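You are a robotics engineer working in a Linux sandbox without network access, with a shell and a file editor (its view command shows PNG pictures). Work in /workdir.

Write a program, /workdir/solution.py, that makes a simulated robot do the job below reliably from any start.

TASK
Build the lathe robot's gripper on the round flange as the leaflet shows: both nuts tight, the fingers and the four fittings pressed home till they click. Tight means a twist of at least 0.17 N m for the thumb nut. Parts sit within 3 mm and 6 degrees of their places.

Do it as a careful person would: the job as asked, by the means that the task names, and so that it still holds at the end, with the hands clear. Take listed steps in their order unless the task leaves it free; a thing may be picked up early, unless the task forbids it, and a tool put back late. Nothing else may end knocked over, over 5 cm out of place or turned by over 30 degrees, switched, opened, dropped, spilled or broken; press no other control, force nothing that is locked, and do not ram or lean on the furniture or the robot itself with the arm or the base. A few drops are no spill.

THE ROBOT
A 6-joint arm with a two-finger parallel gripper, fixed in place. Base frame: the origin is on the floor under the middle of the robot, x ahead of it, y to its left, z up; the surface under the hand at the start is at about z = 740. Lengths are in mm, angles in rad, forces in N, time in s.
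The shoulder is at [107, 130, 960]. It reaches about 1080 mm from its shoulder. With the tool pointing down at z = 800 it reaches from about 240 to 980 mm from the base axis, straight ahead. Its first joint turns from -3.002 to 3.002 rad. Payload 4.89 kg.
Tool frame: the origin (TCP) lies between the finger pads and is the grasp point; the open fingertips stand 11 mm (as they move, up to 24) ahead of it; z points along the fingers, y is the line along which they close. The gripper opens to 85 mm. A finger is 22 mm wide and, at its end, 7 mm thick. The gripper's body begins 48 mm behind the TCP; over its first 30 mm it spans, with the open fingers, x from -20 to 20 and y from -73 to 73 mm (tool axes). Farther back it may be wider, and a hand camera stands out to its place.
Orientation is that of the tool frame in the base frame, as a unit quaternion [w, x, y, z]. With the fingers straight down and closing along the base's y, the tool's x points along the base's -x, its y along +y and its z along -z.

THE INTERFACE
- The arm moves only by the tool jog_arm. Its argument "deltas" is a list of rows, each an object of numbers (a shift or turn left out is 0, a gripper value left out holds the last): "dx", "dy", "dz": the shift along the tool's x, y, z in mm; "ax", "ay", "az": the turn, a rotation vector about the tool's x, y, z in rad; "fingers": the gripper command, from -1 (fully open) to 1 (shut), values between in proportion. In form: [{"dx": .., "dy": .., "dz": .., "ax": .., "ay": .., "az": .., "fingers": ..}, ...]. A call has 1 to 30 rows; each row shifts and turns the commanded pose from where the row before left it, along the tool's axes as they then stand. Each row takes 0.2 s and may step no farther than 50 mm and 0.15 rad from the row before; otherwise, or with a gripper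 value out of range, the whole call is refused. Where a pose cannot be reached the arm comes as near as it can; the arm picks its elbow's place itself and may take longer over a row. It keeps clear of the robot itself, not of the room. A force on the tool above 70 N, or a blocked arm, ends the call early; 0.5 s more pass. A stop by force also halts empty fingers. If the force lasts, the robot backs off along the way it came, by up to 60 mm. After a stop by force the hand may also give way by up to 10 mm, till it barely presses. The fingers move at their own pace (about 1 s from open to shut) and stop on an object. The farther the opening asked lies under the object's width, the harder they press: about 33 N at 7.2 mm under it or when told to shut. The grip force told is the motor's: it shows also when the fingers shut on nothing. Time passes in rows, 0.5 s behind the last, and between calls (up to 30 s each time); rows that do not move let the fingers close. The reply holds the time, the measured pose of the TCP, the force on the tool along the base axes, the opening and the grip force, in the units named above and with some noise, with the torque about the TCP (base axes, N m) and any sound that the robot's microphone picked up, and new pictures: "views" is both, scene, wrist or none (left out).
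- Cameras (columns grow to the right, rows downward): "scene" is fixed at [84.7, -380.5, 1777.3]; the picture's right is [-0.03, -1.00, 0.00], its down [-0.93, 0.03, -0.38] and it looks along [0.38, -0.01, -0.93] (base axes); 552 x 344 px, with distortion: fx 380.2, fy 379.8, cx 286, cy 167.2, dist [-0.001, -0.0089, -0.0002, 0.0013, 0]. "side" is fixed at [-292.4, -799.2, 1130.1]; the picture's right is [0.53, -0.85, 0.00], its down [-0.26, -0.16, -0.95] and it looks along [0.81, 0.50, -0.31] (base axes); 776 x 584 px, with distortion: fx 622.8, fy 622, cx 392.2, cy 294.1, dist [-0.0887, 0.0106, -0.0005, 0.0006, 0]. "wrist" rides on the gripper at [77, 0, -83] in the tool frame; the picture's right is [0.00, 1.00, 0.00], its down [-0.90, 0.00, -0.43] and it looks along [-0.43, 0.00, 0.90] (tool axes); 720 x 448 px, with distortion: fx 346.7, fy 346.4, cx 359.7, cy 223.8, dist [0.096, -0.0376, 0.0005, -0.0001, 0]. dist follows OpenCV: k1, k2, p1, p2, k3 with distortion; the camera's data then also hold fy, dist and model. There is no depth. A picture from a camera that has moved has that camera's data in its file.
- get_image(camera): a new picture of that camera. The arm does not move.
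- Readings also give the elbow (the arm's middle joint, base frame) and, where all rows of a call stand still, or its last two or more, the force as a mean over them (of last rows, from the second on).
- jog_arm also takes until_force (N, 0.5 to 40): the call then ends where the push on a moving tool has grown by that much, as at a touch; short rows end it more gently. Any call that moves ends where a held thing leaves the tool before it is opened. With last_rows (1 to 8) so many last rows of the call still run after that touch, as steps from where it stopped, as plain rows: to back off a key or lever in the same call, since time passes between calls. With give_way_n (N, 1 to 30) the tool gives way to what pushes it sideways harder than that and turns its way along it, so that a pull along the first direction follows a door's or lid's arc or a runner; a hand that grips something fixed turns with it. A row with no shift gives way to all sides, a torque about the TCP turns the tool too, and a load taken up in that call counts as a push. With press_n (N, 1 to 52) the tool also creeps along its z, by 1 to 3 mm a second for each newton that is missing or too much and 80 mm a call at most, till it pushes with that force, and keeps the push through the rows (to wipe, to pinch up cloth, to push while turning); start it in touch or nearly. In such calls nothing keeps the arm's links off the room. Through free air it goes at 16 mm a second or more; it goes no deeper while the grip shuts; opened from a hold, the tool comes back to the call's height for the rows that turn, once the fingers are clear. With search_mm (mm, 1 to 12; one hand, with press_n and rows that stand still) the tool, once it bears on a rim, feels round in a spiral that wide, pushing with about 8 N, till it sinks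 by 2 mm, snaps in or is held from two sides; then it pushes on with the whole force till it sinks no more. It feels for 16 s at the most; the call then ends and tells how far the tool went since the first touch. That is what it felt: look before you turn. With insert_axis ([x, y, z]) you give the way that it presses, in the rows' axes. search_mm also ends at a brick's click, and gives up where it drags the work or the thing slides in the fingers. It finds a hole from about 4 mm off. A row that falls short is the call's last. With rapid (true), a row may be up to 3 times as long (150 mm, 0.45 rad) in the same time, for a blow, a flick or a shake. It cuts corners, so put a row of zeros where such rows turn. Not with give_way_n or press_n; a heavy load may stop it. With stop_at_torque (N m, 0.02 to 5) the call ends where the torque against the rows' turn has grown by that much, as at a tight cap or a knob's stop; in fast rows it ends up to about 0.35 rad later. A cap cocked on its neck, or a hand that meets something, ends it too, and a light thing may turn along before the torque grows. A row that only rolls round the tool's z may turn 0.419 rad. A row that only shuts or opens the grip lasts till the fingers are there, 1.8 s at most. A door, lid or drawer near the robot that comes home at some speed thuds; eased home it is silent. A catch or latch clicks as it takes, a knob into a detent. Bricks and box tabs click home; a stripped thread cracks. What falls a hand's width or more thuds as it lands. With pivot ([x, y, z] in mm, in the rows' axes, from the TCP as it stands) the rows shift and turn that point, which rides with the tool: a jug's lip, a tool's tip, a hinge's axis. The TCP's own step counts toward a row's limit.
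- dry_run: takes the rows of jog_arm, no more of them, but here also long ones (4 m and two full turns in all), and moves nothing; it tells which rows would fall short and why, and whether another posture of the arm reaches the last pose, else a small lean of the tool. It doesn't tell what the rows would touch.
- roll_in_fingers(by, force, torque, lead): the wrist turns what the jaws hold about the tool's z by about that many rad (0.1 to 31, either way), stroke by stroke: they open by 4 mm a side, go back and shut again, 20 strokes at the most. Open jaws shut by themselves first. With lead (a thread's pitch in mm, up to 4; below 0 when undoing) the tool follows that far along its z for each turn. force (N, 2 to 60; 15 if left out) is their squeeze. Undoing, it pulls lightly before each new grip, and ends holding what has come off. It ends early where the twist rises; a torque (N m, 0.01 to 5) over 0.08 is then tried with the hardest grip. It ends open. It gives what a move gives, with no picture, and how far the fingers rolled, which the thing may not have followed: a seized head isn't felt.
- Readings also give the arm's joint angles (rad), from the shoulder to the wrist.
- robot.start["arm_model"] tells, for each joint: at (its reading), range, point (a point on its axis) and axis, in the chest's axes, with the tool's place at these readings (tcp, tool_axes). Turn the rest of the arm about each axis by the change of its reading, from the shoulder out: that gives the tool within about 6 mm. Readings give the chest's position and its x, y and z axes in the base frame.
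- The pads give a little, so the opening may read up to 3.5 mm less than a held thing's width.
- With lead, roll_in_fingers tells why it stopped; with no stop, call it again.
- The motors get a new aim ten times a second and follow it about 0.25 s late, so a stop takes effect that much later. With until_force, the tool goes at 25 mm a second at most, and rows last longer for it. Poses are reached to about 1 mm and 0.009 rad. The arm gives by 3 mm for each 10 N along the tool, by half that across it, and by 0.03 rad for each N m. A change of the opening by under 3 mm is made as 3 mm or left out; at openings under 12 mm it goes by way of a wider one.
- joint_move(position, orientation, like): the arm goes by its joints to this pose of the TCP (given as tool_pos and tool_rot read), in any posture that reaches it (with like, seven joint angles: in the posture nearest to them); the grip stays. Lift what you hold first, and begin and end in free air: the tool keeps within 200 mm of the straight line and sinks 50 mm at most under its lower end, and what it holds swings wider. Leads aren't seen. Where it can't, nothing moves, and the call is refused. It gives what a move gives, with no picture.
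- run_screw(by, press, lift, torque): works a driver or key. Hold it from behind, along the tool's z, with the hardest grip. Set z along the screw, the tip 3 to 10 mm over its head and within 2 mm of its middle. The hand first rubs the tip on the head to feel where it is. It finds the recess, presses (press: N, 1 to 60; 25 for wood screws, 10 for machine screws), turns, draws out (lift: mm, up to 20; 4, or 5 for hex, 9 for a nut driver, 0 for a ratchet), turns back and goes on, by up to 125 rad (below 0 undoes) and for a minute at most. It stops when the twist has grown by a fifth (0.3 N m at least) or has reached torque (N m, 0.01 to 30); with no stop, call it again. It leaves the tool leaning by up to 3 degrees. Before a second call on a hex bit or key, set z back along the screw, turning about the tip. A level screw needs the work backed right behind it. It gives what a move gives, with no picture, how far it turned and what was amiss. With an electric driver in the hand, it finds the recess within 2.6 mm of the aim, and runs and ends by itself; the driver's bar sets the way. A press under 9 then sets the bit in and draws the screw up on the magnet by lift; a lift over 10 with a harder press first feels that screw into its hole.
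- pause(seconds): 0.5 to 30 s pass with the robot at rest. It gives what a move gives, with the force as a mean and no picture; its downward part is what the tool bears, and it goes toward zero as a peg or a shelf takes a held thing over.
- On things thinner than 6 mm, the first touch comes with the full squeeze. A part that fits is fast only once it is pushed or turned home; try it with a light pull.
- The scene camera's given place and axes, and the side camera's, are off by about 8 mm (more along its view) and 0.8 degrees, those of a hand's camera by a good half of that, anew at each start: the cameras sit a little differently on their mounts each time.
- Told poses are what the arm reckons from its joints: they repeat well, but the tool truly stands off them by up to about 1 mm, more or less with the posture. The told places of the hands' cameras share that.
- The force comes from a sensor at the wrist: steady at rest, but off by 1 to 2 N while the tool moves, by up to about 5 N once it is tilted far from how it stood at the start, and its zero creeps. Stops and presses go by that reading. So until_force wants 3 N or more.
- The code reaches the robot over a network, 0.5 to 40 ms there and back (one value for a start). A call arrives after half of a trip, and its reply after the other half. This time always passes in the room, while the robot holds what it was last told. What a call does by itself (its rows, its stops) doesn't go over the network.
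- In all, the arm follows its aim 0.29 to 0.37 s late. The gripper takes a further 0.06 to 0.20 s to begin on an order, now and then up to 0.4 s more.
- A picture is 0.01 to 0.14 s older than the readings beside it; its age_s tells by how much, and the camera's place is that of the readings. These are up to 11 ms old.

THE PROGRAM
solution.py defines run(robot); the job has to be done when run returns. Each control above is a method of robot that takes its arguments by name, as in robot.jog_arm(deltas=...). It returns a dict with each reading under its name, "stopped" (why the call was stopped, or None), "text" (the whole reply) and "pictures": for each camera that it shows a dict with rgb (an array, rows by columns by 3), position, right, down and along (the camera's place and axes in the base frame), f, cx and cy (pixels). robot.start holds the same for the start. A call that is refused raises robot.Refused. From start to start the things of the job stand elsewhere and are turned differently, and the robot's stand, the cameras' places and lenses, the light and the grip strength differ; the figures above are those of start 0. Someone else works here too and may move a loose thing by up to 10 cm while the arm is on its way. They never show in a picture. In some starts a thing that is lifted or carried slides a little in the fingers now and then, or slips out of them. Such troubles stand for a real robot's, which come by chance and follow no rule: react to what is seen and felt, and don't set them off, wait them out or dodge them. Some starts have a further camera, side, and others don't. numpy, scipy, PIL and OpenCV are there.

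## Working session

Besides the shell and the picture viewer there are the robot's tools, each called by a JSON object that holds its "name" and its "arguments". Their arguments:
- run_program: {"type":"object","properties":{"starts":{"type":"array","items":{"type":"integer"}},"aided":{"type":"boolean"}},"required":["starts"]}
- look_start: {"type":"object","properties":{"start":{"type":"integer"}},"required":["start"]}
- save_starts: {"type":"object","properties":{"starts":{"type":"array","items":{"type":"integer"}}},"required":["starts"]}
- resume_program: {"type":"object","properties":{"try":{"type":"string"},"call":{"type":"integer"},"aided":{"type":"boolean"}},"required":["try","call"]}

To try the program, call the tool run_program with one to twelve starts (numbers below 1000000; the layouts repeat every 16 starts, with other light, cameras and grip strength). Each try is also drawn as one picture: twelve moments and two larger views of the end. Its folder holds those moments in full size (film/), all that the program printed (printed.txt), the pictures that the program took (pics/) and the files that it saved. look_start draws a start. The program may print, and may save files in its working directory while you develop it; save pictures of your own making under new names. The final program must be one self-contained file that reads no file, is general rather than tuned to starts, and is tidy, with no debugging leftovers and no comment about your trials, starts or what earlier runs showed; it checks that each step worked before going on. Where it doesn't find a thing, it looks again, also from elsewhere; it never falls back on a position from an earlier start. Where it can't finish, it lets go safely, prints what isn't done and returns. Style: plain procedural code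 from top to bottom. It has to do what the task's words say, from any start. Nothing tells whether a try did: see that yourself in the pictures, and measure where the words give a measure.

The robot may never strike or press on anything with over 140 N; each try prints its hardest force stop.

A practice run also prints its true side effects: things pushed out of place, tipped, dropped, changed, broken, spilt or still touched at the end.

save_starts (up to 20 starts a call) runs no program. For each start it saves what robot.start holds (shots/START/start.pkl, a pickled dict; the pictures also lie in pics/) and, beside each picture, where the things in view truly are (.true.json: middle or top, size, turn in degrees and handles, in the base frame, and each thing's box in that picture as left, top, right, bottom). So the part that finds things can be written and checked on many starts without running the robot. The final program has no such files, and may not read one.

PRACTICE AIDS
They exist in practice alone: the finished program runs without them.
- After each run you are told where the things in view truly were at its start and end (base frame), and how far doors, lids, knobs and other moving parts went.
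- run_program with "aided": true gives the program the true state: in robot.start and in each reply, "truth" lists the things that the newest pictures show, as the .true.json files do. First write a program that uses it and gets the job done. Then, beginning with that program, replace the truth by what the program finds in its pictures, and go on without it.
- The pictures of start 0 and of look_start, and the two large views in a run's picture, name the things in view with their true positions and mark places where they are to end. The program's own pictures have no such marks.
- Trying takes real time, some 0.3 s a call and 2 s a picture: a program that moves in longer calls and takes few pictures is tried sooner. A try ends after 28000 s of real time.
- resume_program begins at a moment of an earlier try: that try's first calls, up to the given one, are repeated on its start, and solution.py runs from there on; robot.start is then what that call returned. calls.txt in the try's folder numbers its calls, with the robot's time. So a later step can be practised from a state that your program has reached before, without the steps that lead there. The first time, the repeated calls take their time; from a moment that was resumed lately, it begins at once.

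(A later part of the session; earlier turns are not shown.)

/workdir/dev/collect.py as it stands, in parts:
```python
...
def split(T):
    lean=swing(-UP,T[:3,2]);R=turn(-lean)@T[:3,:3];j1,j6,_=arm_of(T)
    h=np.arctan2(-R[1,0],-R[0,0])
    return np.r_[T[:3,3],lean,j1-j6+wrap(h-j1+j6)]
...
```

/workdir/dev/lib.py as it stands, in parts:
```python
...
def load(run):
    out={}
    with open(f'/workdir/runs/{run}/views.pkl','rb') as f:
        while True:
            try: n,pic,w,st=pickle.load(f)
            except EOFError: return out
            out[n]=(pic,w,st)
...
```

{"name": "run_program", "arguments": {"starts": [208,209,210,211,212,213,214,215]}}

```text
start 208: the program ran to its end; ended at 1268 s after 622 calls; force stops 0; side effects: none; picture: runs/033_start208/film.png
truly, at the start (base frame, mm): coil spring middle [528.0, -79.0, 747.0], turned -7.0 degrees; cylinder housing middle [425.0, -221.0, 755.0], turned -149.0 degrees; piston middle [775.0, -152.0, 758.0], turned -176.0 degrees; jaw guide middle [615.0, -212.0, 752.0], turned 60.0 degrees; brass wedge middle [757.0, -221.0, 748.0], turned 81.0 degrees; cover plate middle [652.0, 4.0, 744.0], turned -56.0 degrees; sliding jaw middle [592.0, -337.0, 761.0], turned 31.0 degrees; grip pad middle [361.0, -371.0, 756.0], turned 38.0 degrees; sliding jaw middle [309.0, -510.0, 761.0], turned -20.0 degrees; grip pad middle [127.0, -534.0, 756.0], turned -129.0 degrees; gripper finger middle [400.0, -697.0, 764.0], turned 105.0 degrees; thumb nut middle [410.0, -419.0, 756.0], turned 38.0 degrees; gripper finger middle [330.0, -695.0, 764.0], turned -152.0 degrees; thumb nut middle [224.0, -561.0, 756.0], turned -13.0 degrees; red air valve middle [407.0, -607.0, 760.0],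 turned -120.0 degrees; brass nozzle middle [394.0, -560.0, 784.0], turned -135.0 degrees
truly, at the end (base frame, mm): coil spring middle [489.0, -346.0, 783.0], turned -51.0 degrees; cylinder housing middle [489.0, -346.0, 791.0], turned 45.0 degrees; piston middle [488.0, -346.0, 808.0], turned 149.0 degrees; jaw guide middle [488.0, -346.0, 818.0], turned 45.0 degrees; brass wedge middle [489.0, -346.0, 820.0], turned 45.0 degrees; cover plate middle [488.0, -346.0, 834.0], turned -136.0 degrees; sliding jaw middle [473.0, -361.0, 833.0], turned -134.0 degrees; grip pad middle [476.0, -358.0, 874.0], turned -135.0 degrees; sliding jaw middle [504.0, -331.0, 833.0], turned 45.0 degrees; grip pad middle [501.0, -334.0, 874.0], turned 45.0 degrees; gripper finger middle [472.0, -363.0, 862.0], turned -135.0 degrees; thumb nut middle [451.0, -383.0, 854.0], turned -141.0 degrees; gripper finger middle [505.0, -330.0, 862.0], turned 45.0 degrees; thumb nut middle [525.0, -310.0, 854.0], turned -74.0 degrees; red air valve middle [429.0, -332.0, 783.0], turned -120.0 degrees; brass nozzle middle [547.0, -360.0, 802.0], turned -105.0 degrees
The gripper is built.

start 209: the program ran to its end; ended at 1371 s after 666 calls; force stops 0; side effects: none; picture: runs/033_start209/film.png
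truly, at the start (base frame, mm): coil spring middle [647.0, -321.0, 747.0], turned -129.0 degrees; cylinder housing middle [640.0, -144.0, 755.0], turned 178.0 degrees; piston middle [842.0, -281.0, 758.0], turned 1.0 degrees; jaw guide middle [435.0, -229.0, 752.0], turned 3.0 degrees; brass wedge middle [706.0, -51.0, 748.0], turned 46.0 degrees; cover plate middle [838.0, -180.0, 744.0], turned 41.0 degrees; sliding jaw middle [495.0, -621.0, 761.0], turned 138.0 degrees; grip pad middle [590.0, -493.0, 756.0], turned -171.0 degrees; sliding jaw middle [286.0, -579.0, 761.0], turned 94.0 degrees; grip pad middle [223.0, -380.0, 756.0], turned 126.0 degrees; gripper finger middle [373.0, -400.0, 764.0], turned -66.0 degrees; thumb nut middle [300.0, -700.0, 756.0], turned -137.0 degrees; gripper finger middle [526.0, -713.0, 764.0], turned -43.0 degrees; thumb nut middle [139.0, -544.0, 756.0], turned -39.0 degrees; red air valve middle [436.0, -360.0, 760.0], turned -56.0 degrees; brass nozzle middle [430.0, -596.0, 784.0], turned -135.0 degrees
truly, at the end (base frame, mm): coil spring middle [523.0, -381.0, 783.0], turned -96.0 degrees; cylinder housing middle [523.0, -382.0, 791.0], turned 45.0 degrees; piston middle [523.0, -382.0, 808.0], turned -7.0 degrees; jaw guide middle [523.0, -381.0, 818.0], turned -135.0 degrees; brass wedge middle [523.0, -382.0, 820.0], turned -135.0 degrees; cover plate middle [524.0, -382.0, 834.0], turned -135.0 degrees; sliding jaw middle [537.0, -367.0, 833.0], turned 45.0 degrees; grip pad middle [511.0, -394.0, 874.0], turned -135.0 degrees; sliding jaw middle [508.0, -397.0, 833.0], turned -134.0 degrees; grip pad middle [535.0, -370.0, 874.0], turned 44.0 degrees; gripper finger middle [507.0, -398.0, 862.0], turned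 -135.0 degrees; thumb nut middle [487.0, -418.0, 854.0], turned 136.0 degrees; gripper finger middle [538.0, -366.0, 862.0], turned 46.0 degrees; thumb nut middle [560.0, -345.0, 854.0], turned -99.0 degrees; red air valve middle [464.0, -368.0, 783.0], turned -102.0 degrees; brass nozzle middle [583.0, -396.0, 802.0], turned -104.0 degrees
The gripper is built.

start 210: the program ran to its end; ended at 1493 s after 760 calls; force stops 0; side effects: none; picture: runs/033_start210/film.png
truly, at the start (base frame, mm): coil spring middle [960.0, -294.0, 747.0], turned -51.0 degrees; cylinder housing middle [596.0, -162.0, 755.0], turned 61.0 degrees; piston middle [821.0, -172.0, 758.0], turned 171.0 degrees; jaw guide middle [446.0, -312.0, 752.0], turned -153.0 degrees; brass wedge middle [779.0, -342.0, 748.0], turned 22.0 degrees; cover plate middle [681.0, -294.0, 744.0], turned -129.0 degrees; sliding jaw middle [334.0, -620.0, 761.0], turned 138.0 degrees; grip pad middle [610.0, -752.0, 756.0], turned 5.0 degrees; sliding jaw middle [476.0, -533.0, 761.0], turned -176.0 degrees; grip pad middle [243.0, -572.0, 756.0], turned 78.0 degrees; gripper finger middle [648.0, -505.0, 764.0], turned -7.0 degrees; thumb nut middle [543.0, -529.0, 756.0], turned 168.0 degrees; gripper finger middle [414.0, -433.0, 764.0], turned 131.0 degrees; thumb nut middle [263.0, -699.0, 756.0], turned 30.0 degrees; red air valve middle [542.0, -262.0, 760.0], turned 92.0 degrees; brass nozzle middle [465.0, -631.0, 784.0], turned -135.0 degrees
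truly, at the end (base frame, mm): coil spring middle [558.0, -418.0, 783.0], turned -126.0 degrees; cylinder housing middle [559.0, -418.0, 791.0], turned 45.0 degrees; piston middle [559.0, -418.0, 808.0], turned 155.0 degrees; jaw guide middle [558.0, -417.0, 818.0], turned 46.0 degrees; brass wedge middle [558.0, -418.0, 820.0], turned -134.0 degrees; cover plate middle [558.0, -417.0, 834.0], turned -135.0 degrees; sliding jaw middle [573.0, -403.0, 833.0], turned 45.0 degrees; grip pad middle [571.0, -406.0, 874.0], turned 45.0 degrees; sliding jaw middle [543.0, -432.0, 833.0], turned -135.0 degrees; grip pad middle [546.0, -429.0, 874.0], turned -135.0 degrees; gripper finger middle [542.0, -434.0, 862.0], turned -135.0 degrees; thumb nut middle [522.0, -454.0, 854.0], turned 136.0 degrees; gripper finger middle [574.0, -401.0, 862.0], turned 46.0 degrees; thumb nut middle [595.0, -380.0, 854.0], turned -120.0 degrees; red air valve middle [499.0, -403.0, 783.0], turned 92.0 degrees; brass nozzle middle [618.0, -431.0, 802.0], turned -105.0 degrees
The wedge slipped from the fingers and is looked for.
The nut slipped from the fingers and is looked for.
The gripper is built.

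start 211: the program ran to its end; ended at 1336 s after 662 calls; force stops 0; side effects: none; picture: runs/033_start211/film.png
truly, at the start (base frame, mm): coil spring middle [547.0, -152.0, 747.0], turned 147.0 degrees; cylinder housing middle [755.0, 29.0, 755.0], turned 85.0 degrees; piston middle [483.0, -197.0, 758.0], turned 81.0 degrees; jaw guide middle [688.0, -185.0, 752.0], turned -33.0 degrees; brass wedge middle [822.0, -134.0, 748.0], turned 78.0 degrees; cover plate middle [911.0, -237.0, 744.0], turned 126.0 degrees; sliding jaw middle [566.0, -450.0, 761.0], turned -124.0 degrees; grip pad middle [238.0, -601.0, 756.0], turned -44.0 degrees; sliding jaw middle [169.0, -531.0, 761.0], turned -41.0 degrees; grip pad middle [289.0, -382.0, 756.0], turned 99.0 degrees; gripper finger middle [343.0, -253.0, 764.0], turned 107.0 degrees; thumb nut middle [418.0, -379.0, 756.0], turned 173.0 degrees; gripper finger middle [468.0, -630.0, 764.0], turned -116.0 degrees; thumb nut middle [464.0, -423.0, 756.0], turned -41.0 degrees; red air valve middle [746.0, -388.0, 760.0], turned -104.0 degrees; brass nozzle middle [465.0, -560.0, 784.0], turned -135.0 degrees
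truly, at the end (base frame, mm): coil spring middle [559.0, -347.0, 783.0], turned 177.0 degrees; cylinder housing middle [559.0, -347.0, 791.0], turned 45.0 degrees; piston middle [559.0, -347.0, 808.0], turned 80.0 degrees; jaw guide middle [559.0, -346.0, 818.0], turned -135.0 degrees; brass wedge middle [558.0, -347.0, 820.0], turned 45.0 degrees; cover plate middle [559.0, -347.0, 834.0], turned 45.0 degrees; sliding jaw middle [544.0, -362.0, 833.0], turned -135.0 degrees; grip pad middle [571.0, -335.0, 874.0], turned 45.0 degrees; sliding jaw middle [574.0, -332.0, 833.0], turned 45.0 degrees; grip pad middle [546.0, -360.0, 874.0], turned -135.0 degrees; gripper finger middle [542.0, -363.0, 862.0], turned -135.0 degrees; thumb nut middle [596.0, -309.0, 854.0], turned -126.0 degrees; gripper finger middle [575.0, -330.0, 862.0], turned 45.0 degrees; thumb nut middle [522.0, -383.0, 854.0], turned -85.0 degrees; red air valve middle [499.0, -332.0, 783.0], turned -104.0 degrees; brass nozzle middle [618.0, -360.0, 802.0], turned -121.0 degrees
The gripper is built.

start 212: the program ran to its end; ended at 1377 s after 681 calls; force stops 0; side effects: none; picture: runs/033_start212/film.png
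truly, at the start (base frame, mm): coil spring middle [710.0, -284.0, 747.0], turned -114.0 degrees; cylinder housing middle [967.0, -155.0, 755.0], turned -159.0 degrees; piston middle [829.0, -160.0, 758.0], turned 154.0 degrees; jaw guide middle [840.0, -347.0, 752.0], turned -81.0 degrees; brass wedge middle [894.0, -97.0, 748.0], turned 92.0 degrees; cover plate middle [586.0, -341.0, 744.0], turned 8.0 degrees; sliding jaw middle [534.0, -801.0, 761.0], turned 52.0 degrees; grip pad middle [467.0, -734.0, 756.0], turned -151.0 degrees; sliding jaw middle [364.0, -581.0, 761.0], turned 138.0 degrees; grip pad middle [691.0, -626.0, 756.0], turned -157.0 degrees; gripper finger middle [730.0, -186.0, 764.0], turned -149.0 degrees; thumb nut middle [402.0, -618.0, 756.0], turned 150.0 degrees; gripper finger middle [480.0, -548.0, 764.0], turned 171.0 degrees; thumb nut middle [478.0, -427.0, 756.0], turned -68.0 degrees; red air valve middle [649.0, -799.0, 760.0], turned 60.0 degrees; brass nozzle middle [607.0, -631.0, 784.0], turned -135.0 degrees
truly, at the end (base frame, mm): coil spring middle [700.0, -417.0, 783.0], turned -68.0 degrees; cylinder housing middle [700.0, -417.0, 791.0], turned -135.0 degrees; piston middle [700.0, -417.0, 808.0], turned 125.0 degrees; jaw guide middle [700.0, -417.0, 818.0], turned 45.0 degrees; brass wedge middle [700.0, -417.0, 820.0], turned -135.0 degrees; cover plate middle [700.0, -417.0, 834.0], turned 45.0 degrees; sliding jaw middle [714.0, -403.0, 833.0], turned 45.0 degrees; grip pad middle [711.0, -406.0, 874.0], turned 47.0 degrees; sliding jaw middle [684.0, -432.0, 833.0], turned -135.0 degrees; grip pad middle [687.0, -429.0, 874.0], turned -135.0 degrees; gripper finger middle [715.0, -401.0, 862.0], turned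 45.0 degrees; thumb nut middle [737.0, -380.0, 854.0], turned -136.0 degrees; gripper finger middle [683.0, -433.0, 862.0], turned -135.0 degrees; thumb nut middle [663.0, -454.0, 854.0], turned -164.0 degrees; red air valve middle [641.0, -403.0, 783.0], turned 74.0 degrees; brass nozzle middle [760.0, -431.0, 802.0], turned -121.0 degrees
The jaw slipped from the fingers and is looked for.
The gripper is built.

start 213: the program ran to its end; ended at 1331 s after 663 calls; force stops 0; side effects: none; picture: runs/033_start213/film.png
truly, at the start (base frame, mm): coil spring middle [776.0, -173.0, 747.0], turned -41.0 degrees; cylinder housing middle [497.0, -182.0, 755.0], turned -178.0 degrees; piston middle [813.0, -109.0, 758.0], turned 99.0 degrees; jaw guide middle [606.0, 9.0, 752.0], turned -49.0 degrees; brass wedge middle [683.0, -117.0, 748.0], turned 63.0 degrees; cover plate middle [645.0, -289.0, 744.0], turned 86.0 degrees; sliding jaw middle [273.0, -370.0, 761.0], turned -150.0 degrees; grip pad middle [386.0, -351.0, 756.0], turned 118.0 degrees; sliding jaw middle [151.0, -587.0, 761.0], turned -70.0 degrees; grip pad middle [345.0, -408.0, 756.0], turned 80.0 degrees; gripper finger middle [566.0, -434.0, 764.0], turned 47.0 degrees; thumb nut middle [405.0, -478.0, 756.0], turned 56.0 degrees; gripper finger middle [295.0, -427.0, 764.0], turned 64.0 degrees; thumb nut middle [238.0, -573.0, 756.0], turned -82.0 degrees; red air valve middle [612.0, -401.0, 760.0], turned 95.0 degrees; brass nozzle middle [394.0, -560.0, 784.0], turned -135.0 degrees
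truly, at the end (base frame, mm): coil spring middle [487.0, -346.0, 783.0], turned -86.0 degrees; cylinder housing middle [488.0, -346.0, 791.0], turned 45.0 degrees; piston middle [488.0, -346.0, 808.0], turned 56.0 degrees; jaw guide middle [487.0, -346.0, 818.0], turned -135.0 degrees; brass wedge middle [488.0, -346.0, 820.0], turned -135.0 degrees; cover plate middle [488.0, -346.0, 834.0], turned 45.0 degrees; sliding jaw middle [472.0, -361.0, 833.0], turned -135.0 degrees; grip pad middle [500.0, -334.0, 874.0], turned 45.0 degrees; sliding jaw middle [503.0, -332.0, 833.0], turned 45.0 degrees; grip pad middle [475.0, -358.0, 874.0], turned -136.0 degrees; gripper finger middle [504.0, -330.0, 862.0], turned 45.0 degrees; thumb nut middle [451.0, -383.0, 854.0], turned -37.0 degrees; gripper finger middle [471.0, -362.0, 862.0], turned -135.0 degrees; thumb nut middle [525.0, -310.0, 854.0], turned -165.0 degrees; red air valve middle [429.0, -332.0, 783.0], turned 81.0 degrees; brass nozzle middle [547.0, -361.0, 802.0], turned -105.0 degrees
The gripper is built.

start 214: the program ran to its end; ended at 1241 s after 664 calls; force stops 0; side effects: none; picture: runs/033_start214/film.png
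truly, at the start (base frame, mm): coil spring middle [705.0, -401.0, 747.0], turned 67.0 degrees; cylinder housing middle [734.0, -260.0, 755.0], turned 9.0 degrees; piston middle [1025.0, -277.0, 758.0], turned -56.0 degrees; jaw guide middle [945.0, -111.0, 752.0], turned 130.0 degrees; brass wedge middle [846.0, -111.0, 748.0], turned 26.0 degrees; cover plate middle [868.0, -386.0, 744.0], turned 170.0 degrees; sliding jaw middle [535.0, -722.0, 761.0], turned 13.0 degrees; grip pad middle [471.0, -615.0, 756.0], turned -65.0 degrees; sliding jaw middle [607.0, -609.0, 761.0], turned -108.0 degrees; grip pad middle [564.0, -561.0, 756.0], turned -74.0 degrees; gripper finger middle [452.0, -331.0, 764.0], turned -29.0 degrees; thumb nut middle [585.0, -656.0, 756.0], turned -78.0 degrees; gripper finger middle [754.0, -487.0, 764.0], turned -40.0 degrees; thumb nut middle [444.0, -491.0, 756.0], turned -141.0 degrees; red air valve middle [642.0, -320.0, 760.0], turned -177.0 degrees; brass nozzle middle [500.0, -666.0, 784.0], turned -135.0 degrees
truly, at the end (base frame, mm): coil spring middle [594.0, -452.0, 783.0], turned 127.0 degrees; cylinder housing middle [594.0, -453.0, 791.0], turned -135.0 degrees; piston middle [595.0, -453.0, 808.0], turned -87.0 degrees; jaw guide middle [594.0, -453.0, 818.0], turned 45.0 degrees; brass wedge middle [595.0, -453.0, 820.0], turned -135.0 degrees; cover plate middle [594.0, -453.0, 834.0], turned 45.0 degrees; sliding jaw middle [609.0, -437.0, 833.0], turned 45.0 degrees; grip pad middle [582.0, -466.0, 874.0], turned -135.0 degrees; sliding jaw middle [579.0, -468.0, 833.0], turned -135.0 degrees; grip pad middle [606.0, -441.0, 874.0], turned 45.0 degrees; gripper finger middle [610.0, -436.0, 862.0], turned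 45.0 degrees; thumb nut middle [631.0, -416.0, 854.0], turned -166.0 degrees; gripper finger middle [578.0, -470.0, 862.0], turned -135.0 degrees; thumb nut middle [557.0, -489.0, 854.0], turned 130.0 degrees; red air valve middle [535.0, -438.0, 783.0], turned 170.0 degrees; brass nozzle middle [653.0, -467.0, 802.0], turned -121.0 degrees
The gripper is built.

start 215: the program ran to its end; ended at 1313 s after 633 calls; force stops 0; side effects: none; picture: runs/033_start215/film.png
truly, at the start (base frame, mm): coil spring middle [706.0, -270.0, 747.0], turned 41.0 degrees; cylinder housing middle [1024.0, -275.0, 755.0], turned 87.0 degrees; piston middle [668.0, -210.0, 758.0], turned 132.0 degrees; jaw guide middle [812.0, 62.0, 752.0], turned 94.0 degrees; brass wedge middle [909.0, -81.0, 748.0], turned 87.0 degrees; cover plate middle [726.0, -83.0, 744.0], turned 17.0 degrees; sliding jaw middle [479.0, -375.0, 761.0], turned -73.0 degrees; grip pad middle [625.0, -501.0, 756.0], turned 99.0 degrees; sliding jaw middle [438.0, -328.0, 761.0], turned -119.0 degrees; grip pad middle [372.0, -358.0, 756.0], turned -107.0 degrees; gripper finger middle [494.0, -148.0, 764.0], turned -126.0 degrees; thumb nut middle [540.0, -647.0, 756.0], turned -167.0 degrees; gripper finger middle [313.0, -626.0, 764.0], turned 101.0 degrees; thumb nut middle [309.0, -370.0, 756.0], turned 30.0 degrees; red air valve middle [593.0, -465.0, 760.0], turned 98.0 degrees; brass nozzle middle [500.0, -525.0, 784.0], turned -135.0 degrees
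truly, at the end (base frame, mm): coil spring middle [594.0, -311.0, 783.0], turned -168.0 degrees; cylinder housing middle [594.0, -311.0, 791.0], turned -134.0 degrees; piston middle [594.0, -311.0, 808.0], turned 147.0 degrees; jaw guide middle [594.0, -311.0, 818.0], turned -135.0 degrees; brass wedge middle [594.0, -310.0, 820.0], turned -135.0 degrees; cover plate middle [594.0, -311.0, 834.0], turned 45.0 degrees; sliding jaw middle [580.0, -325.0, 833.0], turned -135.0 degrees; grip pad middle [582.0, -323.0, 874.0], turned -135.0 degrees; sliding jaw middle [609.0, -296.0, 833.0], turned 45.0 degrees; grip pad middle [606.0, -299.0, 874.0], turned 44.0 degrees; gripper finger middle [578.0, -327.0, 862.0], turned -135.0 degrees; thumb nut middle [631.0, -274.0, 854.0], turned -104.0 degrees; gripper finger middle [611.0, -295.0, 862.0], turned 45.0 degrees; thumb nut middle [557.0, -348.0, 854.0], turned -45.0 degrees; red air valve middle [535.0, -297.0, 783.0], turned 98.0 degrees; brass nozzle middle [653.0, -325.0, 802.0], turned -120.0 degrees
The gripper is built.
```

```bash
cd /workdir; cmp solution.py runs/033_start208/solution.py && echo same
```

```text
same
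```

{"name": "run_program", "arguments": {"starts": [216,217,218,219,220,221,222,223]}}

```text
start 216: the program ran to its end; ended at 1250 s after 627 calls; force stops 0; side effects: none; picture: runs/034_start216/film.png
truly, at the start (base frame, mm): coil spring middle [937.0, -191.0, 747.0], turned 32.0 degrees; cylinder housing middle [645.0, -63.0, 755.0], turned -27.0 degrees; piston middle [859.0, -254.0, 758.0], turned -146.0 degrees; jaw guide middle [464.0, -235.0, 752.0], turned 93.0 degrees; brass wedge middle [778.0, -36.0, 748.0], turned 22.0 degrees; cover plate middle [807.0, -170.0, 744.0], turned -136.0 degrees; sliding jaw middle [351.0, -419.0, 761.0], turned 69.0 degrees; grip pad middle [393.0, -689.0, 756.0], turned -118.0 degrees; sliding jaw middle [681.0, -372.0, 761.0], turned -174.0 degrees; grip pad middle [275.0, -476.0, 756.0], turned 162.0 degrees; gripper finger middle [409.0, -437.0, 764.0], turned 42.0 degrees; thumb nut middle [508.0, -624.0, 756.0], turned 29.0 degrees; gripper finger middle [456.0, -470.0, 764.0], turned 89.0 degrees; thumb nut middle [366.0, -622.0, 756.0], turned 42.0 degrees; red air valve middle [731.0, -274.0, 760.0], turned 20.0 degrees; brass nozzle middle [500.0, -525.0, 784.0], turned -135.0 degrees
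truly, at the end (base frame, mm): coil spring middle [594.0, -311.0, 783.0], turned 48.0 degrees; cylinder housing middle [595.0, -311.0, 791.0], turned 45.0 degrees; piston middle [594.0, -311.0, 808.0], turned -160.0 degrees; jaw guide middle [594.0, -311.0, 818.0], turned -134.0 degrees; brass wedge middle [594.0, -311.0, 820.0], turned 46.0 degrees; cover plate middle [595.0, -311.0, 834.0], turned -135.0 degrees; sliding jaw middle [580.0, -326.0, 833.0], turned -134.0 degrees; grip pad middle [607.0, -299.0, 874.0], turned 45.0 degrees; sliding jaw middle [609.0, -296.0, 833.0], turned 46.0 degrees; grip pad middle [583.0, -324.0, 874.0], turned -135.0 degrees; gripper finger middle [610.0, -295.0, 862.0], turned 46.0 degrees; thumb nut middle [557.0, -348.0, 854.0], turned -61.0 degrees; gripper finger middle [578.0, -328.0, 862.0], turned -135.0 degrees; thumb nut middle [631.0, -274.0, 854.0], turned 116.0 degrees; red air valve middle [535.0, -297.0, 783.0], turned 6.0 degrees; brass nozzle middle [653.0, -325.0, 802.0], turned -120.0 degrees
The gripper is built.

start 217: the program ran to its end; ended at 1540 s after 779 calls; force stops 0; side effects: none; picture: runs/034_start217/film.png
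truly, at the start (base frame, mm): coil spring middle [526.0, -291.0, 747.0], turned 168.0 degrees; cylinder housing middle [562.0, -108.0, 755.0], turned 131.0 degrees; piston middle [862.0, -308.0, 758.0], turned 120.0 degrees; jaw guide middle [646.0, -305.0, 752.0], turned -165.0 degrees; brass wedge middle [627.0, -16.0, 748.0], turned -21.0 degrees; cover plate middle [729.0, -131.0, 744.0], turned -30.0 degrees; sliding jaw middle [363.0, -251.0, 761.0], turned -108.0 degrees; grip pad middle [248.0, -509.0, 756.0], turned -99.0 degrees; sliding jaw middle [94.0, -686.0, 761.0], turned -166.0 degrees; grip pad middle [306.0, -521.0, 756.0], turned 63.0 degrees; gripper finger middle [236.0, -413.0, 764.0], turned -44.0 degrees; thumb nut middle [333.0, -407.0, 756.0], turned -32.0 degrees; gripper finger middle [171.0, -722.0, 764.0], turned 22.0 degrees; thumb nut middle [192.0, -456.0, 756.0], turned -160.0 degrees; red air valve middle [386.0, -504.0, 760.0], turned -29.0 degrees; brass nozzle middle [359.0, -596.0, 784.0], turned -135.0 degrees
truly, at the end (base frame, mm): coil spring middle [452.0, -382.0, 783.0], turned 63.0 degrees; cylinder housing middle [452.0, -382.0, 791.0], turned 45.0 degrees; piston middle [452.0, -382.0, 808.0], turned 45.0 degrees; jaw guide middle [452.0, -382.0, 818.0], turned 45.0 degrees; brass wedge middle [452.0, -382.0, 820.0], turned -135.0 degrees; cover plate middle [452.0, -381.0, 834.0], turned -135.0 degrees; sliding jaw middle [438.0, -397.0, 833.0], turned -135.0 degrees; grip pad middle [464.0, -369.0, 874.0], turned 44.0 degrees; sliding jaw middle [467.0, -367.0, 833.0], turned 45.0 degrees; grip pad middle [440.0, -395.0, 874.0], turned -135.0 degrees; gripper finger middle [436.0, -399.0, 862.0], turned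 -135.0 degrees; thumb nut middle [416.0, -418.0, 854.0], turned -135.0 degrees; gripper finger middle [468.0, -365.0, 862.0], turned 45.0 degrees; thumb nut middle [489.0, -345.0, 854.0], turned 89.0 degrees; red air valve middle [393.0, -368.0, 783.0], turned 137.0 degrees; brass nozzle middle [512.0, -396.0, 802.0], turned -115.0 degrees
The brass nozzle slipped from the fingers and is looked for.
The housing slipped from the fingers and is looked for.
The cover slipped from the fingers and is looked for.
The gripper is built.

start 218: the program ran to its end; ended at 1275 s after 633 calls; force stops 0; side effects: none; picture: runs/034_start218/film.png
truly, at the start (base frame, mm): coil spring middle [686.0, 14.0, 747.0], turned -11.0 degrees; cylinder housing middle [618.0, -120.0, 755.0], turned 54.0 degrees; piston middle [789.0, 62.0, 758.0], turned 93.0 degrees; jaw guide middle [735.0, -198.0, 752.0], turned -151.0 degrees; brass wedge middle [893.0, -174.0, 748.0], turned 115.0 degrees; cover plate middle [824.0, -271.0, 744.0], turned -124.0 degrees; sliding jaw middle [536.0, -592.0, 761.0], turned 157.0 degrees; grip pad middle [435.0, -248.0, 756.0], turned 111.0 degrees; sliding jaw middle [761.0, -354.0, 761.0], turned -160.0 degrees; grip pad middle [607.0, -446.0, 756.0], turned -72.0 degrees; gripper finger middle [683.0, -434.0, 764.0], turned 5.0 degrees; thumb nut middle [274.0, -445.0, 756.0], turned -48.0 degrees; gripper finger middle [421.0, -634.0, 764.0], turned 126.0 degrees; thumb nut middle [558.0, -422.0, 756.0], turned 50.0 degrees; red air valve middle [476.0, -416.0, 760.0], turned -35.0 degrees; brass nozzle middle [500.0, -525.0, 784.0], turned -135.0 degrees
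truly, at the end (base frame, mm): coil spring middle [594.0, -312.0, 783.0], turned 6.0 degrees; cylinder housing middle [594.0, -311.0, 791.0], turned 45.0 degrees; piston middle [594.0, -311.0, 808.0], turned 51.0 degrees; jaw guide middle [594.0, -311.0, 818.0], turned -135.0 degrees; brass wedge middle [594.0, -311.0, 820.0], turned -135.0 degrees; cover plate middle [595.0, -311.0, 834.0], turned -135.0 degrees; sliding jaw middle [609.0, -296.0, 833.0], turned 45.0 degrees; grip pad middle [606.0, -299.0, 874.0], turned 44.0 degrees; sliding jaw middle [579.0, -325.0, 833.0], turned -135.0 degrees; grip pad middle [582.0, -322.0, 874.0], turned -137.0 degrees; gripper finger middle [578.0, -327.0, 862.0], turned -135.0 degrees; thumb nut middle [631.0, -274.0, 854.0], turned 37.0 degrees; gripper finger middle [610.0, -294.0, 862.0], turned 45.0 degrees; thumb nut middle [557.0, -348.0, 854.0], turned 164.0 degrees; red air valve middle [535.0, -297.0, 783.0], turned -19.0 degrees; brass nozzle middle [653.0, -325.0, 802.0], turned -120.0 degrees
The gripper is built.

start 219: the program ran to its end; ended at 1244 s after 642 calls; force stops 0; side effects: none; picture: runs/034_start219/film.png
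truly, at the start (base frame, mm): coil spring middle [707.0, -16.0, 747.0], turned 139.0 degrees; cylinder housing middle [587.0, -116.0, 755.0], turned 153.0 degrees; piston middle [811.0, -41.0, 758.0], turned -74.0 degrees; jaw guide middle [773.0, -237.0, 752.0], turned 6.0 degrees; brass wedge middle [470.0, -282.0, 748.0], turned -14.0 degrees; cover plate middle [958.0, -87.0, 744.0], turned 118.0 degrees; sliding jaw middle [331.0, -553.0, 761.0], turned -94.0 degrees; grip pad middle [367.0, -372.0, 756.0], turned 19.0 degrees; sliding jaw middle [235.0, -445.0, 761.0], turned -18.0 degrees; grip pad middle [211.0, -577.0, 756.0], turned -146.0 degrees; gripper finger middle [504.0, -452.0, 764.0], turned 137.0 degrees; thumb nut middle [554.0, -442.0, 756.0], turned -136.0 degrees; gripper finger middle [407.0, -539.0, 764.0], turned 171.0 degrees; thumb nut middle [617.0, -431.0, 756.0], turned -21.0 degrees; red air valve middle [534.0, -233.0, 760.0], turned -175.0 degrees; brass nozzle middle [465.0, -560.0, 784.0], turned -135.0 degrees
truly, at the end (base frame, mm): coil spring middle [559.0, -347.0, 783.0], turned 166.0 degrees; cylinder housing middle [558.0, -346.0, 791.0], turned 45.0 degrees; piston middle [559.0, -346.0, 808.0], turned -104.0 degrees; jaw guide middle [559.0, -346.0, 818.0], turned -135.0 degrees; brass wedge middle [559.0, -346.0, 820.0], turned -135.0 degrees; cover plate middle [558.0, -347.0, 834.0], turned 45.0 degrees; sliding jaw middle [544.0, -361.0, 833.0], turned -135.0 degrees; grip pad middle [547.0, -359.0, 874.0], turned -137.0 degrees; sliding jaw middle [574.0, -331.0, 833.0], turned 45.0 degrees; grip pad middle [572.0, -334.0, 874.0], turned 45.0 degrees; gripper finger middle [576.0, -329.0, 862.0], turned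 45.0 degrees; thumb nut middle [522.0, -383.0, 854.0], turned -16.0 degrees; gripper finger middle [542.0, -363.0, 862.0], turned -135.0 degrees; thumb nut middle [595.0, -310.0, 854.0], turned -126.0 degrees; red air valve middle [499.0, -332.0, 783.0], turned -173.0 degrees; brass nozzle middle [618.0, -361.0, 802.0], turned -121.0 degrees
The gripper is built.

start 220: the program ran to its end; ended at 1426 s after 786 calls; force stops 0; side effects: none; picture: runs/034_start220/film.png
truly, at the start (base frame, mm): coil spring middle [920.0, -428.0, 747.0], turned -122.0 degrees; cylinder housing middle [591.0, -229.0, 755.0], turned 91.0 degrees; piston middle [877.0, -169.0, 758.0], turned -110.0 degrees; jaw guide middle [780.0, -275.0, 752.0], turned -109.0 degrees; brass wedge middle [912.0, -278.0, 748.0], turned -56.0 degrees; cover plate middle [848.0, -392.0, 744.0], turned -146.0 degrees; sliding jaw middle [347.0, -442.0, 761.0], turned 70.0 degrees; grip pad middle [737.0, -540.0, 756.0], turned 129.0 degrees; sliding jaw middle [425.0, -458.0, 761.0], turned 99.0 degrees; grip pad middle [459.0, -418.0, 756.0], turned -35.0 degrees; gripper finger middle [344.0, -711.0, 764.0], turned -74.0 degrees; thumb nut middle [541.0, -321.0, 756.0], turned 140.0 degrees; gripper finger middle [618.0, -663.0, 764.0], turned -57.0 degrees; thumb nut middle [540.0, -742.0, 756.0], turned -8.0 degrees; red air valve middle [293.0, -505.0, 760.0], turned -107.0 degrees; brass nozzle middle [536.0, -631.0, 784.0], turned -135.0 degrees
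truly, at the end (base frame, mm): coil spring middle [630.0, -417.0, 783.0], turned -109.0 degrees; cylinder housing middle [630.0, -417.0, 791.0], turned 45.0 degrees; piston middle [630.0, -417.0, 808.0], turned -141.0 degrees; jaw guide middle [630.0, -417.0, 818.0], turned -135.0 degrees; brass wedge middle [630.0, -417.0, 820.0], turned 45.0 degrees; cover plate middle [629.0, -417.0, 834.0], turned 45.0 degrees; sliding jaw middle [645.0, -402.0, 833.0], turned 45.0 degrees; grip pad middle [643.0, -405.0, 874.0], turned 45.0 degrees; sliding jaw middle [615.0, -433.0, 833.0], turned -135.0 degrees; grip pad middle [617.0, -430.0, 874.0], turned -135.0 degrees; gripper finger middle [647.0, -401.0, 862.0], turned 44.0 degrees; thumb nut middle [593.0, -454.0, 854.0], turned -58.0 degrees; gripper finger middle [613.0, -434.0, 862.0], turned -135.0 degrees; thumb nut middle [666.0, -380.0, 854.0], turned 53.0 degrees; red air valve middle [570.0, -403.0, 783.0], turned -77.0 degrees; brass nozzle middle [689.0, -431.0, 802.0], turned -120.0 degrees
The wedge slipped from the fingers and is looked for.
The nut slipped from the fingers and is looked for.
The gripper is built.

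start 221: the program ran to its end; ended at 1583 s after 869 calls; force stops 0; side effects: none; picture: runs/034_start221/film.png
truly, at the start (base frame, mm): coil spring middle [859.0, -124.0, 747.0], turned 84.0 degrees; cylinder housing middle [598.0, -136.0, 755.0], turned -167.0 degrees; piston middle [533.0, -263.0, 758.0], turned -95.0 degrees; jaw guide middle [677.0, -420.0, 752.0], turned -136.0 degrees; brass wedge middle [757.0, 7.0, 748.0], turned 41.0 degrees; cover plate middle [804.0, -220.0, 744.0], turned -35.0 degrees; sliding jaw middle [410.0, -428.0, 761.0], turned 142.0 degrees; grip pad middle [262.0, -540.0, 756.0], turned 44.0 degrees; sliding jaw middle [498.0, -662.0, 761.0], turned 179.0 degrees; grip pad middle [362.0, -328.0, 756.0], turned 154.0 degrees; gripper finger middle [252.0, -476.0, 764.0], turned -172.0 degrees; thumb nut middle [409.0, -541.0, 756.0], turned 125.0 degrees; gripper finger middle [436.0, -204.0, 764.0], turned -177.0 degrees; thumb nut middle [301.0, -445.0, 756.0], turned -99.0 degrees; red air valve middle [209.0, -507.0, 760.0], turned -122.0 degrees; brass nozzle middle [465.0, -560.0, 784.0], turned -135.0 degrees
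truly, at the end (base frame, mm): coil spring middle [558.0, -346.0, 783.0], turned 100.0 degrees; cylinder housing middle [559.0, -347.0, 791.0], turned 45.0 degrees; piston middle [559.0, -346.0, 808.0], turned 121.0 degrees; jaw guide middle [559.0, -346.0, 818.0], turned 45.0 degrees; brass wedge middle [559.0, -347.0, 820.0], turned -135.0 degrees; cover plate middle [558.0, -346.0, 834.0], turned -135.0 degrees; sliding jaw middle [544.0, -361.0, 833.0], turned -135.0 degrees; grip pad middle [570.0, -334.0, 874.0], turned 45.0 degrees; sliding jaw middle [573.0, -332.0, 833.0], turned 45.0 degrees; grip pad middle [547.0, -358.0, 874.0], turned -135.0 degrees; gripper finger middle [574.0, -330.0, 862.0], turned 45.0 degrees; thumb nut middle [522.0, -383.0, 854.0], turned 50.0 degrees; gripper finger middle [542.0, -362.0, 862.0], turned -135.0 degrees; thumb nut middle [596.0, -309.0, 854.0], turned -69.0 degrees; red air valve middle [499.0, -332.0, 783.0], turned -60.0 degrees; brass nozzle middle [618.0, -360.0, 802.0], turned -120.0 degrees
The housing slipped from the fingers and is looked for.
The piston slipped from the fingers and is looked for.
The wedge slipped from the fingers and is looked for.
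The jaw slipped from the fingers and is looked for.
The jaw slipped from the fingers and is looked for.
The nut slipped from the fingers and is looked for.
The gripper is built.

start 222: the program ran to its end; ended at 990 s after 647 calls; force stops 0; side effects: tg nut0 on the floor; picture: runs/034_start222/film.png
truly, at the start (base frame, mm): coil spring middle [731.0, 5.0, 747.0], turned 180.0 degrees; cylinder housing middle [457.0, -238.0, 755.0], turned -168.0 degrees; piston middle [552.0, -166.0, 758.0], turned 118.0 degrees; jaw guide middle [663.0, -142.0, 752.0], turned -67.0 degrees; brass wedge middle [797.0, -308.0, 748.0], turned -59.0 degrees; cover plate middle [904.0, -303.0, 744.0], turned 140.0 degrees; sliding jaw middle [523.0, -113.0, 761.0], turned -116.0 degrees; grip pad middle [363.0, -385.0, 756.0], turned -75.0 degrees; sliding jaw middle [463.0, -425.0, 761.0], turned -35.0 degrees; grip pad middle [196.0, -413.0, 756.0], turned -48.0 degrees; gripper finger middle [308.0, -539.0, 764.0], turned -46.0 degrees; thumb nut middle [161.0, -445.0, 756.0], turned -170.0 degrees; gripper finger middle [253.0, -461.0, 764.0], turned -171.0 degrees; thumb nut middle [476.0, -722.0, 756.0], turned -128.0 degrees; red air valve middle [737.0, -297.0, 760.0], turned 83.0 degrees; brass nozzle middle [465.0, -560.0, 784.0], turned -135.0 degrees
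truly, at the end (base frame, mm): coil spring middle [558.0, -346.0, 783.0], turned -165.0 degrees; cylinder housing middle [559.0, -346.0, 791.0], turned 45.0 degrees; piston middle [558.0, -346.0, 808.0], turned 106.0 degrees; jaw guide middle [558.0, -346.0, 818.0], turned -135.0 degrees; brass wedge middle [558.0, -346.0, 820.0], turned -135.0 degrees; cover plate middle [559.0, -346.0, 834.0], turned 45.0 degrees; sliding jaw middle [543.0, -362.0, 833.0], turned -135.0 degrees; grip pad middle [363.0, -385.0, 756.0], turned -75.0 degrees; sliding jaw middle [574.0, -331.0, 833.0], turned 45.0 degrees; grip pad middle [196.0, -413.0, 756.0], turned -48.0 degrees; gripper finger middle [308.0, -539.0, 764.0], turned -46.0 degrees; thumb nut middle [-369.0, 39.0, 11.0], turned 45.0 degrees; gripper finger middle [253.0, -461.0, 764.0], turned -171.0 degrees; thumb nut middle [284.0, -749.0, 756.0], turned 141.0 degrees; red air valve middle [499.0, -332.0, 783.0], turned 68.0 degrees; brass nozzle middle [618.0, -360.0, 802.0], turned -120.0 degrees
The piston slipped from the fingers and is looked for.
The nut slipped from the fingers and is looked for.
Not done: the nut was not found. Still to fit: nut, nut, finger, finger, pad, pad.

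start 223: the program ran to its end; ended at 1309 s after 696 calls; force stops 0; side effects: none; picture: runs/034_start223/film.png
truly, at the start (base frame, mm): coil spring middle [951.0, -253.0, 747.0], turned 57.0 degrees; cylinder housing middle [532.0, -269.0, 755.0], turned -38.0 degrees; piston middle [692.0, -107.0, 758.0], turned 162.0 degrees; jaw guide middle [667.0, -234.0, 752.0], turned -109.0 degrees; brass wedge middle [803.0, -360.0, 748.0], turned 15.0 degrees; cover plate middle [718.0, -439.0, 744.0], turned 49.0 degrees; sliding jaw middle [485.0, -347.0, 761.0], turned -7.0 degrees; grip pad middle [587.0, -600.0, 756.0], turned -135.0 degrees; sliding jaw middle [520.0, -816.0, 761.0], turned 109.0 degrees; grip pad middle [258.0, -580.0, 756.0], turned -110.0 degrees; gripper finger middle [432.0, -549.0, 764.0], turned 28.0 degrees; thumb nut middle [493.0, -585.0, 756.0], turned 86.0 degrees; gripper finger middle [484.0, -437.0, 764.0], turned -39.0 degrees; thumb nut middle [610.0, -552.0, 756.0], turned -7.0 degrees; red air valve middle [302.0, -489.0, 760.0], turned 148.0 degrees; brass nozzle middle [501.0, -666.0, 784.0], turned -135.0 degrees
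truly, at the end (base frame, mm): coil spring middle [593.0, -452.0, 783.0], turned -19.0 degrees; cylinder housing middle [594.0, -453.0, 791.0], turned -135.0 degrees; piston middle [594.0, -453.0, 808.0], turned 147.0 degrees; jaw guide middle [594.0, -452.0, 818.0], turned -135.0 degrees; brass wedge middle [594.0, -452.0, 820.0], turned -135.0 degrees; cover plate middle [594.0, -452.0, 834.0], turned -135.0 degrees; sliding jaw middle [579.0, -467.0, 833.0], turned -135.0 degrees; grip pad middle [582.0, -465.0, 874.0], turned -135.0 degrees; sliding jaw middle [609.0, -437.0, 833.0], turned 45.0 degrees; grip pad middle [605.0, -440.0, 874.0], turned 45.0 degrees; gripper finger middle [610.0, -436.0, 862.0], turned 45.0 degrees; thumb nut middle [631.0, -416.0, 854.0], turned -1.0 degrees; gripper finger middle [578.0, -469.0, 862.0], turned -135.0 degrees; thumb nut middle [557.0, -489.0, 854.0], turned 97.0 degrees; red air valve middle [535.0, -438.0, 783.0], turned 162.0 degrees; brass nozzle middle [654.0, -466.0, 802.0], turned -120.0 degrees
The gripper is built.
```

```bash
cd /workdir; ls runs/034_start222/pics | wc -l; ls runs/034_start222/pics | tail -5; ls runs/034_start222/film; awk '{printf "%s:%s:%s ",$1,$2,substr($4,1,1)}' runs/034_start222/calls.txt | cut -c3500-7000
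```

```text
386
696_wrist.png
698_wrist.json
698_wrist.png
701_wrist.json
701_wrist.png
00_0s.png
01_34s.png
02_84s.png
03_124s.png
04_174s.png
05_246s.png
06_307s.png
07_433s.png
08_597s.png
09_740s.png
10_874s.png
11_990s.png
2.2:j 308:473.0:j 309:473.8:j 310:475.3:j 311:476.1:j 312:476.9:j 313:478.8:j 314:479.6:j 315:479.6:g 316:482.4:j 317:483.2:j 318:483.2:g 319:484.9:j 320:485.7:j 321:488.3:j 322:489.5:j 323:490.4:j 324:490.4:g 325:491.9:j 326:493.3:j 327:493.3:g 328:497.4:j 329:497.4:g 330:501.5:j 331:501.5:g 332:504.8:j 333:506.4:j 334:506.4:g 335:508.1:j 336:509.7:j 337:510.5:j 338:510.6:g 339:511.5:j 340:512.3:j 341:513.4:j 342:514.2:j 343:515.4:j 344:516.2:j 345:516.2:g 346:519.4:j 347:520.6:j 348:520.6:g 349:522.3:j 350:523.7:j 351:524.7:j 352:525.5:j 353:525.5:g 354:527.1:j 355:528.5:j 356:528.5:g 357:532.7:j 358:532.7:g 359:536.8:j 360:536.8:g 361:540.7:j 362:542.4:j 363:542.4:g 364:544.3:j 365:547.5:j 366:547.5:g 367:552.1:j 368:557.5:j 369:558.3:j 370:558.3:g 371:559.3:j 372:561.0:j 373:562.2:j 374:563.0:j 375:563.0:g 376:566.7:j 377:570.4:j 378:570.4:g 379:571.9:j 380:572.7:j 381:573.6:j 382:575.6:j 383:576.6:j 384:577.6:j 385:578.5:j 386:582.5:j 387:582.5:g 388:585.9:j 389:589.4:j 390:590.2:j 391:590.2:g 392:593.7:j 393:595.3:j 394:596.7:j 395:597.6:j 396:597.6:g 397:600.2:j 398:601.0:j 399:601.1:g 400:602.7:j 401:604.2:j 402:605.7:j 403:606.7:j 404:606.7:g 405:608.0:j 406:609.5:j 407:609.5:g 408:613.5:j 409:613.6:g 410:617.7:j 411:617.7:g 412:622.4:j 413:624.0:j 414:624.0:g 415:625.8:j 416:628.7:j 417:629.5:j 418:629.5:g 419:630.5:j 420:632.1:j 421:633.3:j 422:634.1:j 423:634.1:g 424:638.2:j 425:639.8:j 426:639.8:g 427:641.4:j 428:643.0:j 429:644.0:j 430:645.0:j 431:645.0:g 432:646.6:j 433:652.8:j 434:652.8:g 435:657.0:j 436:657.0:g 437:661.1:j 438:661.1:g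 439:664.4:j 440:666.0:j 441:666.0:g 442:667.8:j 443:669.0:j 444:670.0:j 445:670.0:g 446:671.2:j 447:672.0:j 448:673.0:j 449:674.8:j 450:675.6:j 451:675.6:g 452:679.5:j 453:680.4:j 454:680.4:g 455:682.0:j 456:682.8:j 457:684.6:j 458:685.4:j 459:686.4:j 460:687.2:j 461:687.2:g 462:688.8:j 463:690.2:j 464:690.2:g 465:694.3:j 466:694.3:g 467:698.4:j 468:698.4:g 469:702.9:j 470:704.3:j 471:704.4:g 472:715.8:j 473:718.4:j 474:719.5:j 475:719.5:g 476:721.1:j 477:721.9:j 478:723.4:j 479:724.6:j 480:725.4:j 481:725.4:g 482:726.4:j 483:729.8:j 484:731.0:j 485:731.1:g 486:732.6:j 487:733.4:j 488:734.2:j 489:735.0:j 490:737.0:j 491:738.3:j 492:739.1:j 493:740.0:j 494:742.4:j 495:742.4:g 496:743.8:j 497:745.2:j 498:746.0:j 499:746.0:g 500:747.0:j 501:747.8:j 502:749.1:j 503:750.3:j 504:751.1:j 505:751.1:g 506:752.6:j 507:754.0:j 508:754.8:j 509:755.9:j 510:757.7:j 511:757.7:g 512:761.5:j 513:761.5:g 514:768.0:j 515:768.0:g 516:769.4:j 517:772.4:j 518:772.4:g 519:776.5:j 520:776.5:g 521:780.6:j 522:780.6:g 523:785.0:j 524:786.0:j 525:786.0:g 526:789.1:j 527:789.1:g 528:791.4:j 529:792.2:j 530:792.2:g 531:793.3:j 532:795.4:j 533:795.4:g 534:798.2:j 535:798.2:g 536:800.7:j 537:801.5:j 538:801.5:g 539:802.6:j 540:804.4:j 541:804.4:g 542:808.5:j 543:809.7:j 544:809.7:g 545:813.4:j 546:813.4:g 547:817.1:j 548:817.1:g 549:825.6:j 550:825.7:g 551:829.4:j 552:829.4:g 553:833.1:j 554:833.1:g 555:841.8:j 556:841.8:g 557:845.5:j 558:845.5:g 559:849.2:j 560:849.2:g 561:857.5:j 562:857.5:g 563:861.2:j 564:861.2:g 565:864.9:j 566:864.9:g 567:873.5:j 568:873.5:g 569:877.2:j 570:877.2:g 571:880.9:j 572:880.9:g 573:884.1:j 574:890.6:j 575:890.6:g 576:893.1:j 577:893.1:g 578:895.1:j 579:895.9:j 580:895.9:g 581:896.9:j 582:898.5:j 583:898.5:g 584:901.1:j 585:901.1:g 586:903.3:j 587:903.3:g 588:905.5:j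 589:905.5:g 590:910.8:j 591:911.6:j 592:911.6:g 593:914.2:j 594:914.2:g 595:916.6:j 596:917.4:j 597:917.4:g 598:918.4:j 599
```

View /workdir/runs/034_start222/film.png

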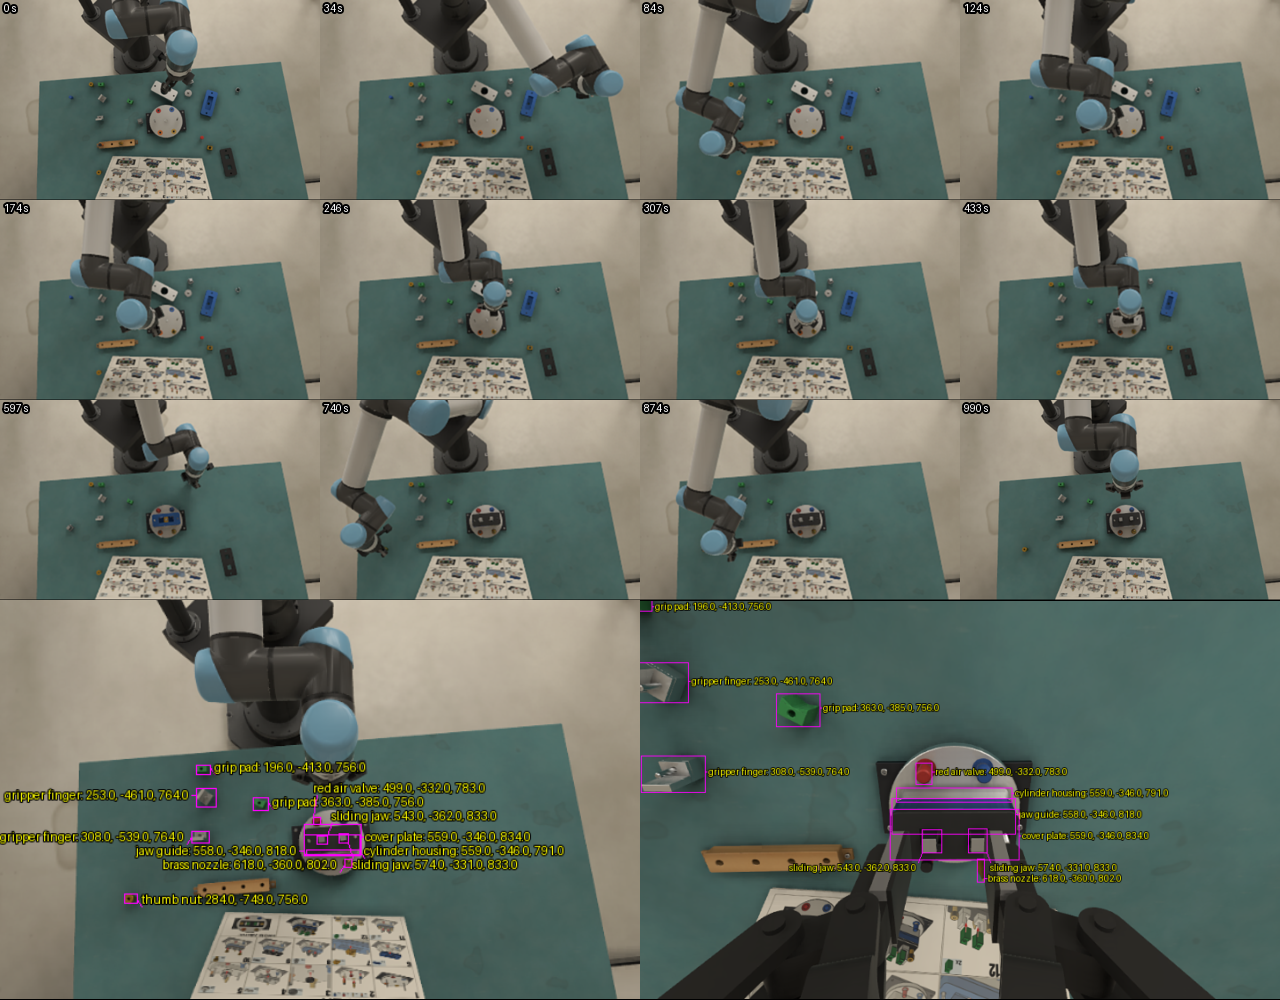

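```bash
cd /workdir && python - <<'E'
import glob,json,cv2,numpy as np
fs=sorted(glob.glob('runs/034_start222/pics/*_wrist.png'))
print(json.load(open(fs[5][:-3]+'json')).keys())
calls=[l.split() for l in open('runs/034_start222/calls.txt')]
g=[c for c in calls if c[-1]=='get_image']
print(len(fs),len(g))
# last len(g)-k pictures map onto get_image calls
pairs=list(zip(fs[::-1],g[::-1]))[::-1]
sel=[(f,c) for f,c in pairs if 470<=int(c[0])<=528]
ims=[]
for f,c in sel:
    j=json.load(open(f[:-3]+'json'))
    im=cv2.imread(f)[::-1,::-1].copy();cv2.putText(im,f'{c[0]} t={c[1]} {np.round(j["position"])}',(4,440),0,0.7,(0,255,255),2)
    ims.append(cv2.resize(im,None,fx=0.6,fy=0.6,interpolation=cv2.INTER_AREA))
while len(ims)%4: ims.append(ims[0]*0)
cv2.imwrite('dev/o.png',np.vstack([np.hstack(ims[i:i+4]) for i in range(0,len(ims),4)]))
E
```

```text
dict_keys(['position', 'right', 'down', 'along', 'f', 'cx', 'cy', 'fy', 'dist', 'model', 'age_s'])
190 190
```

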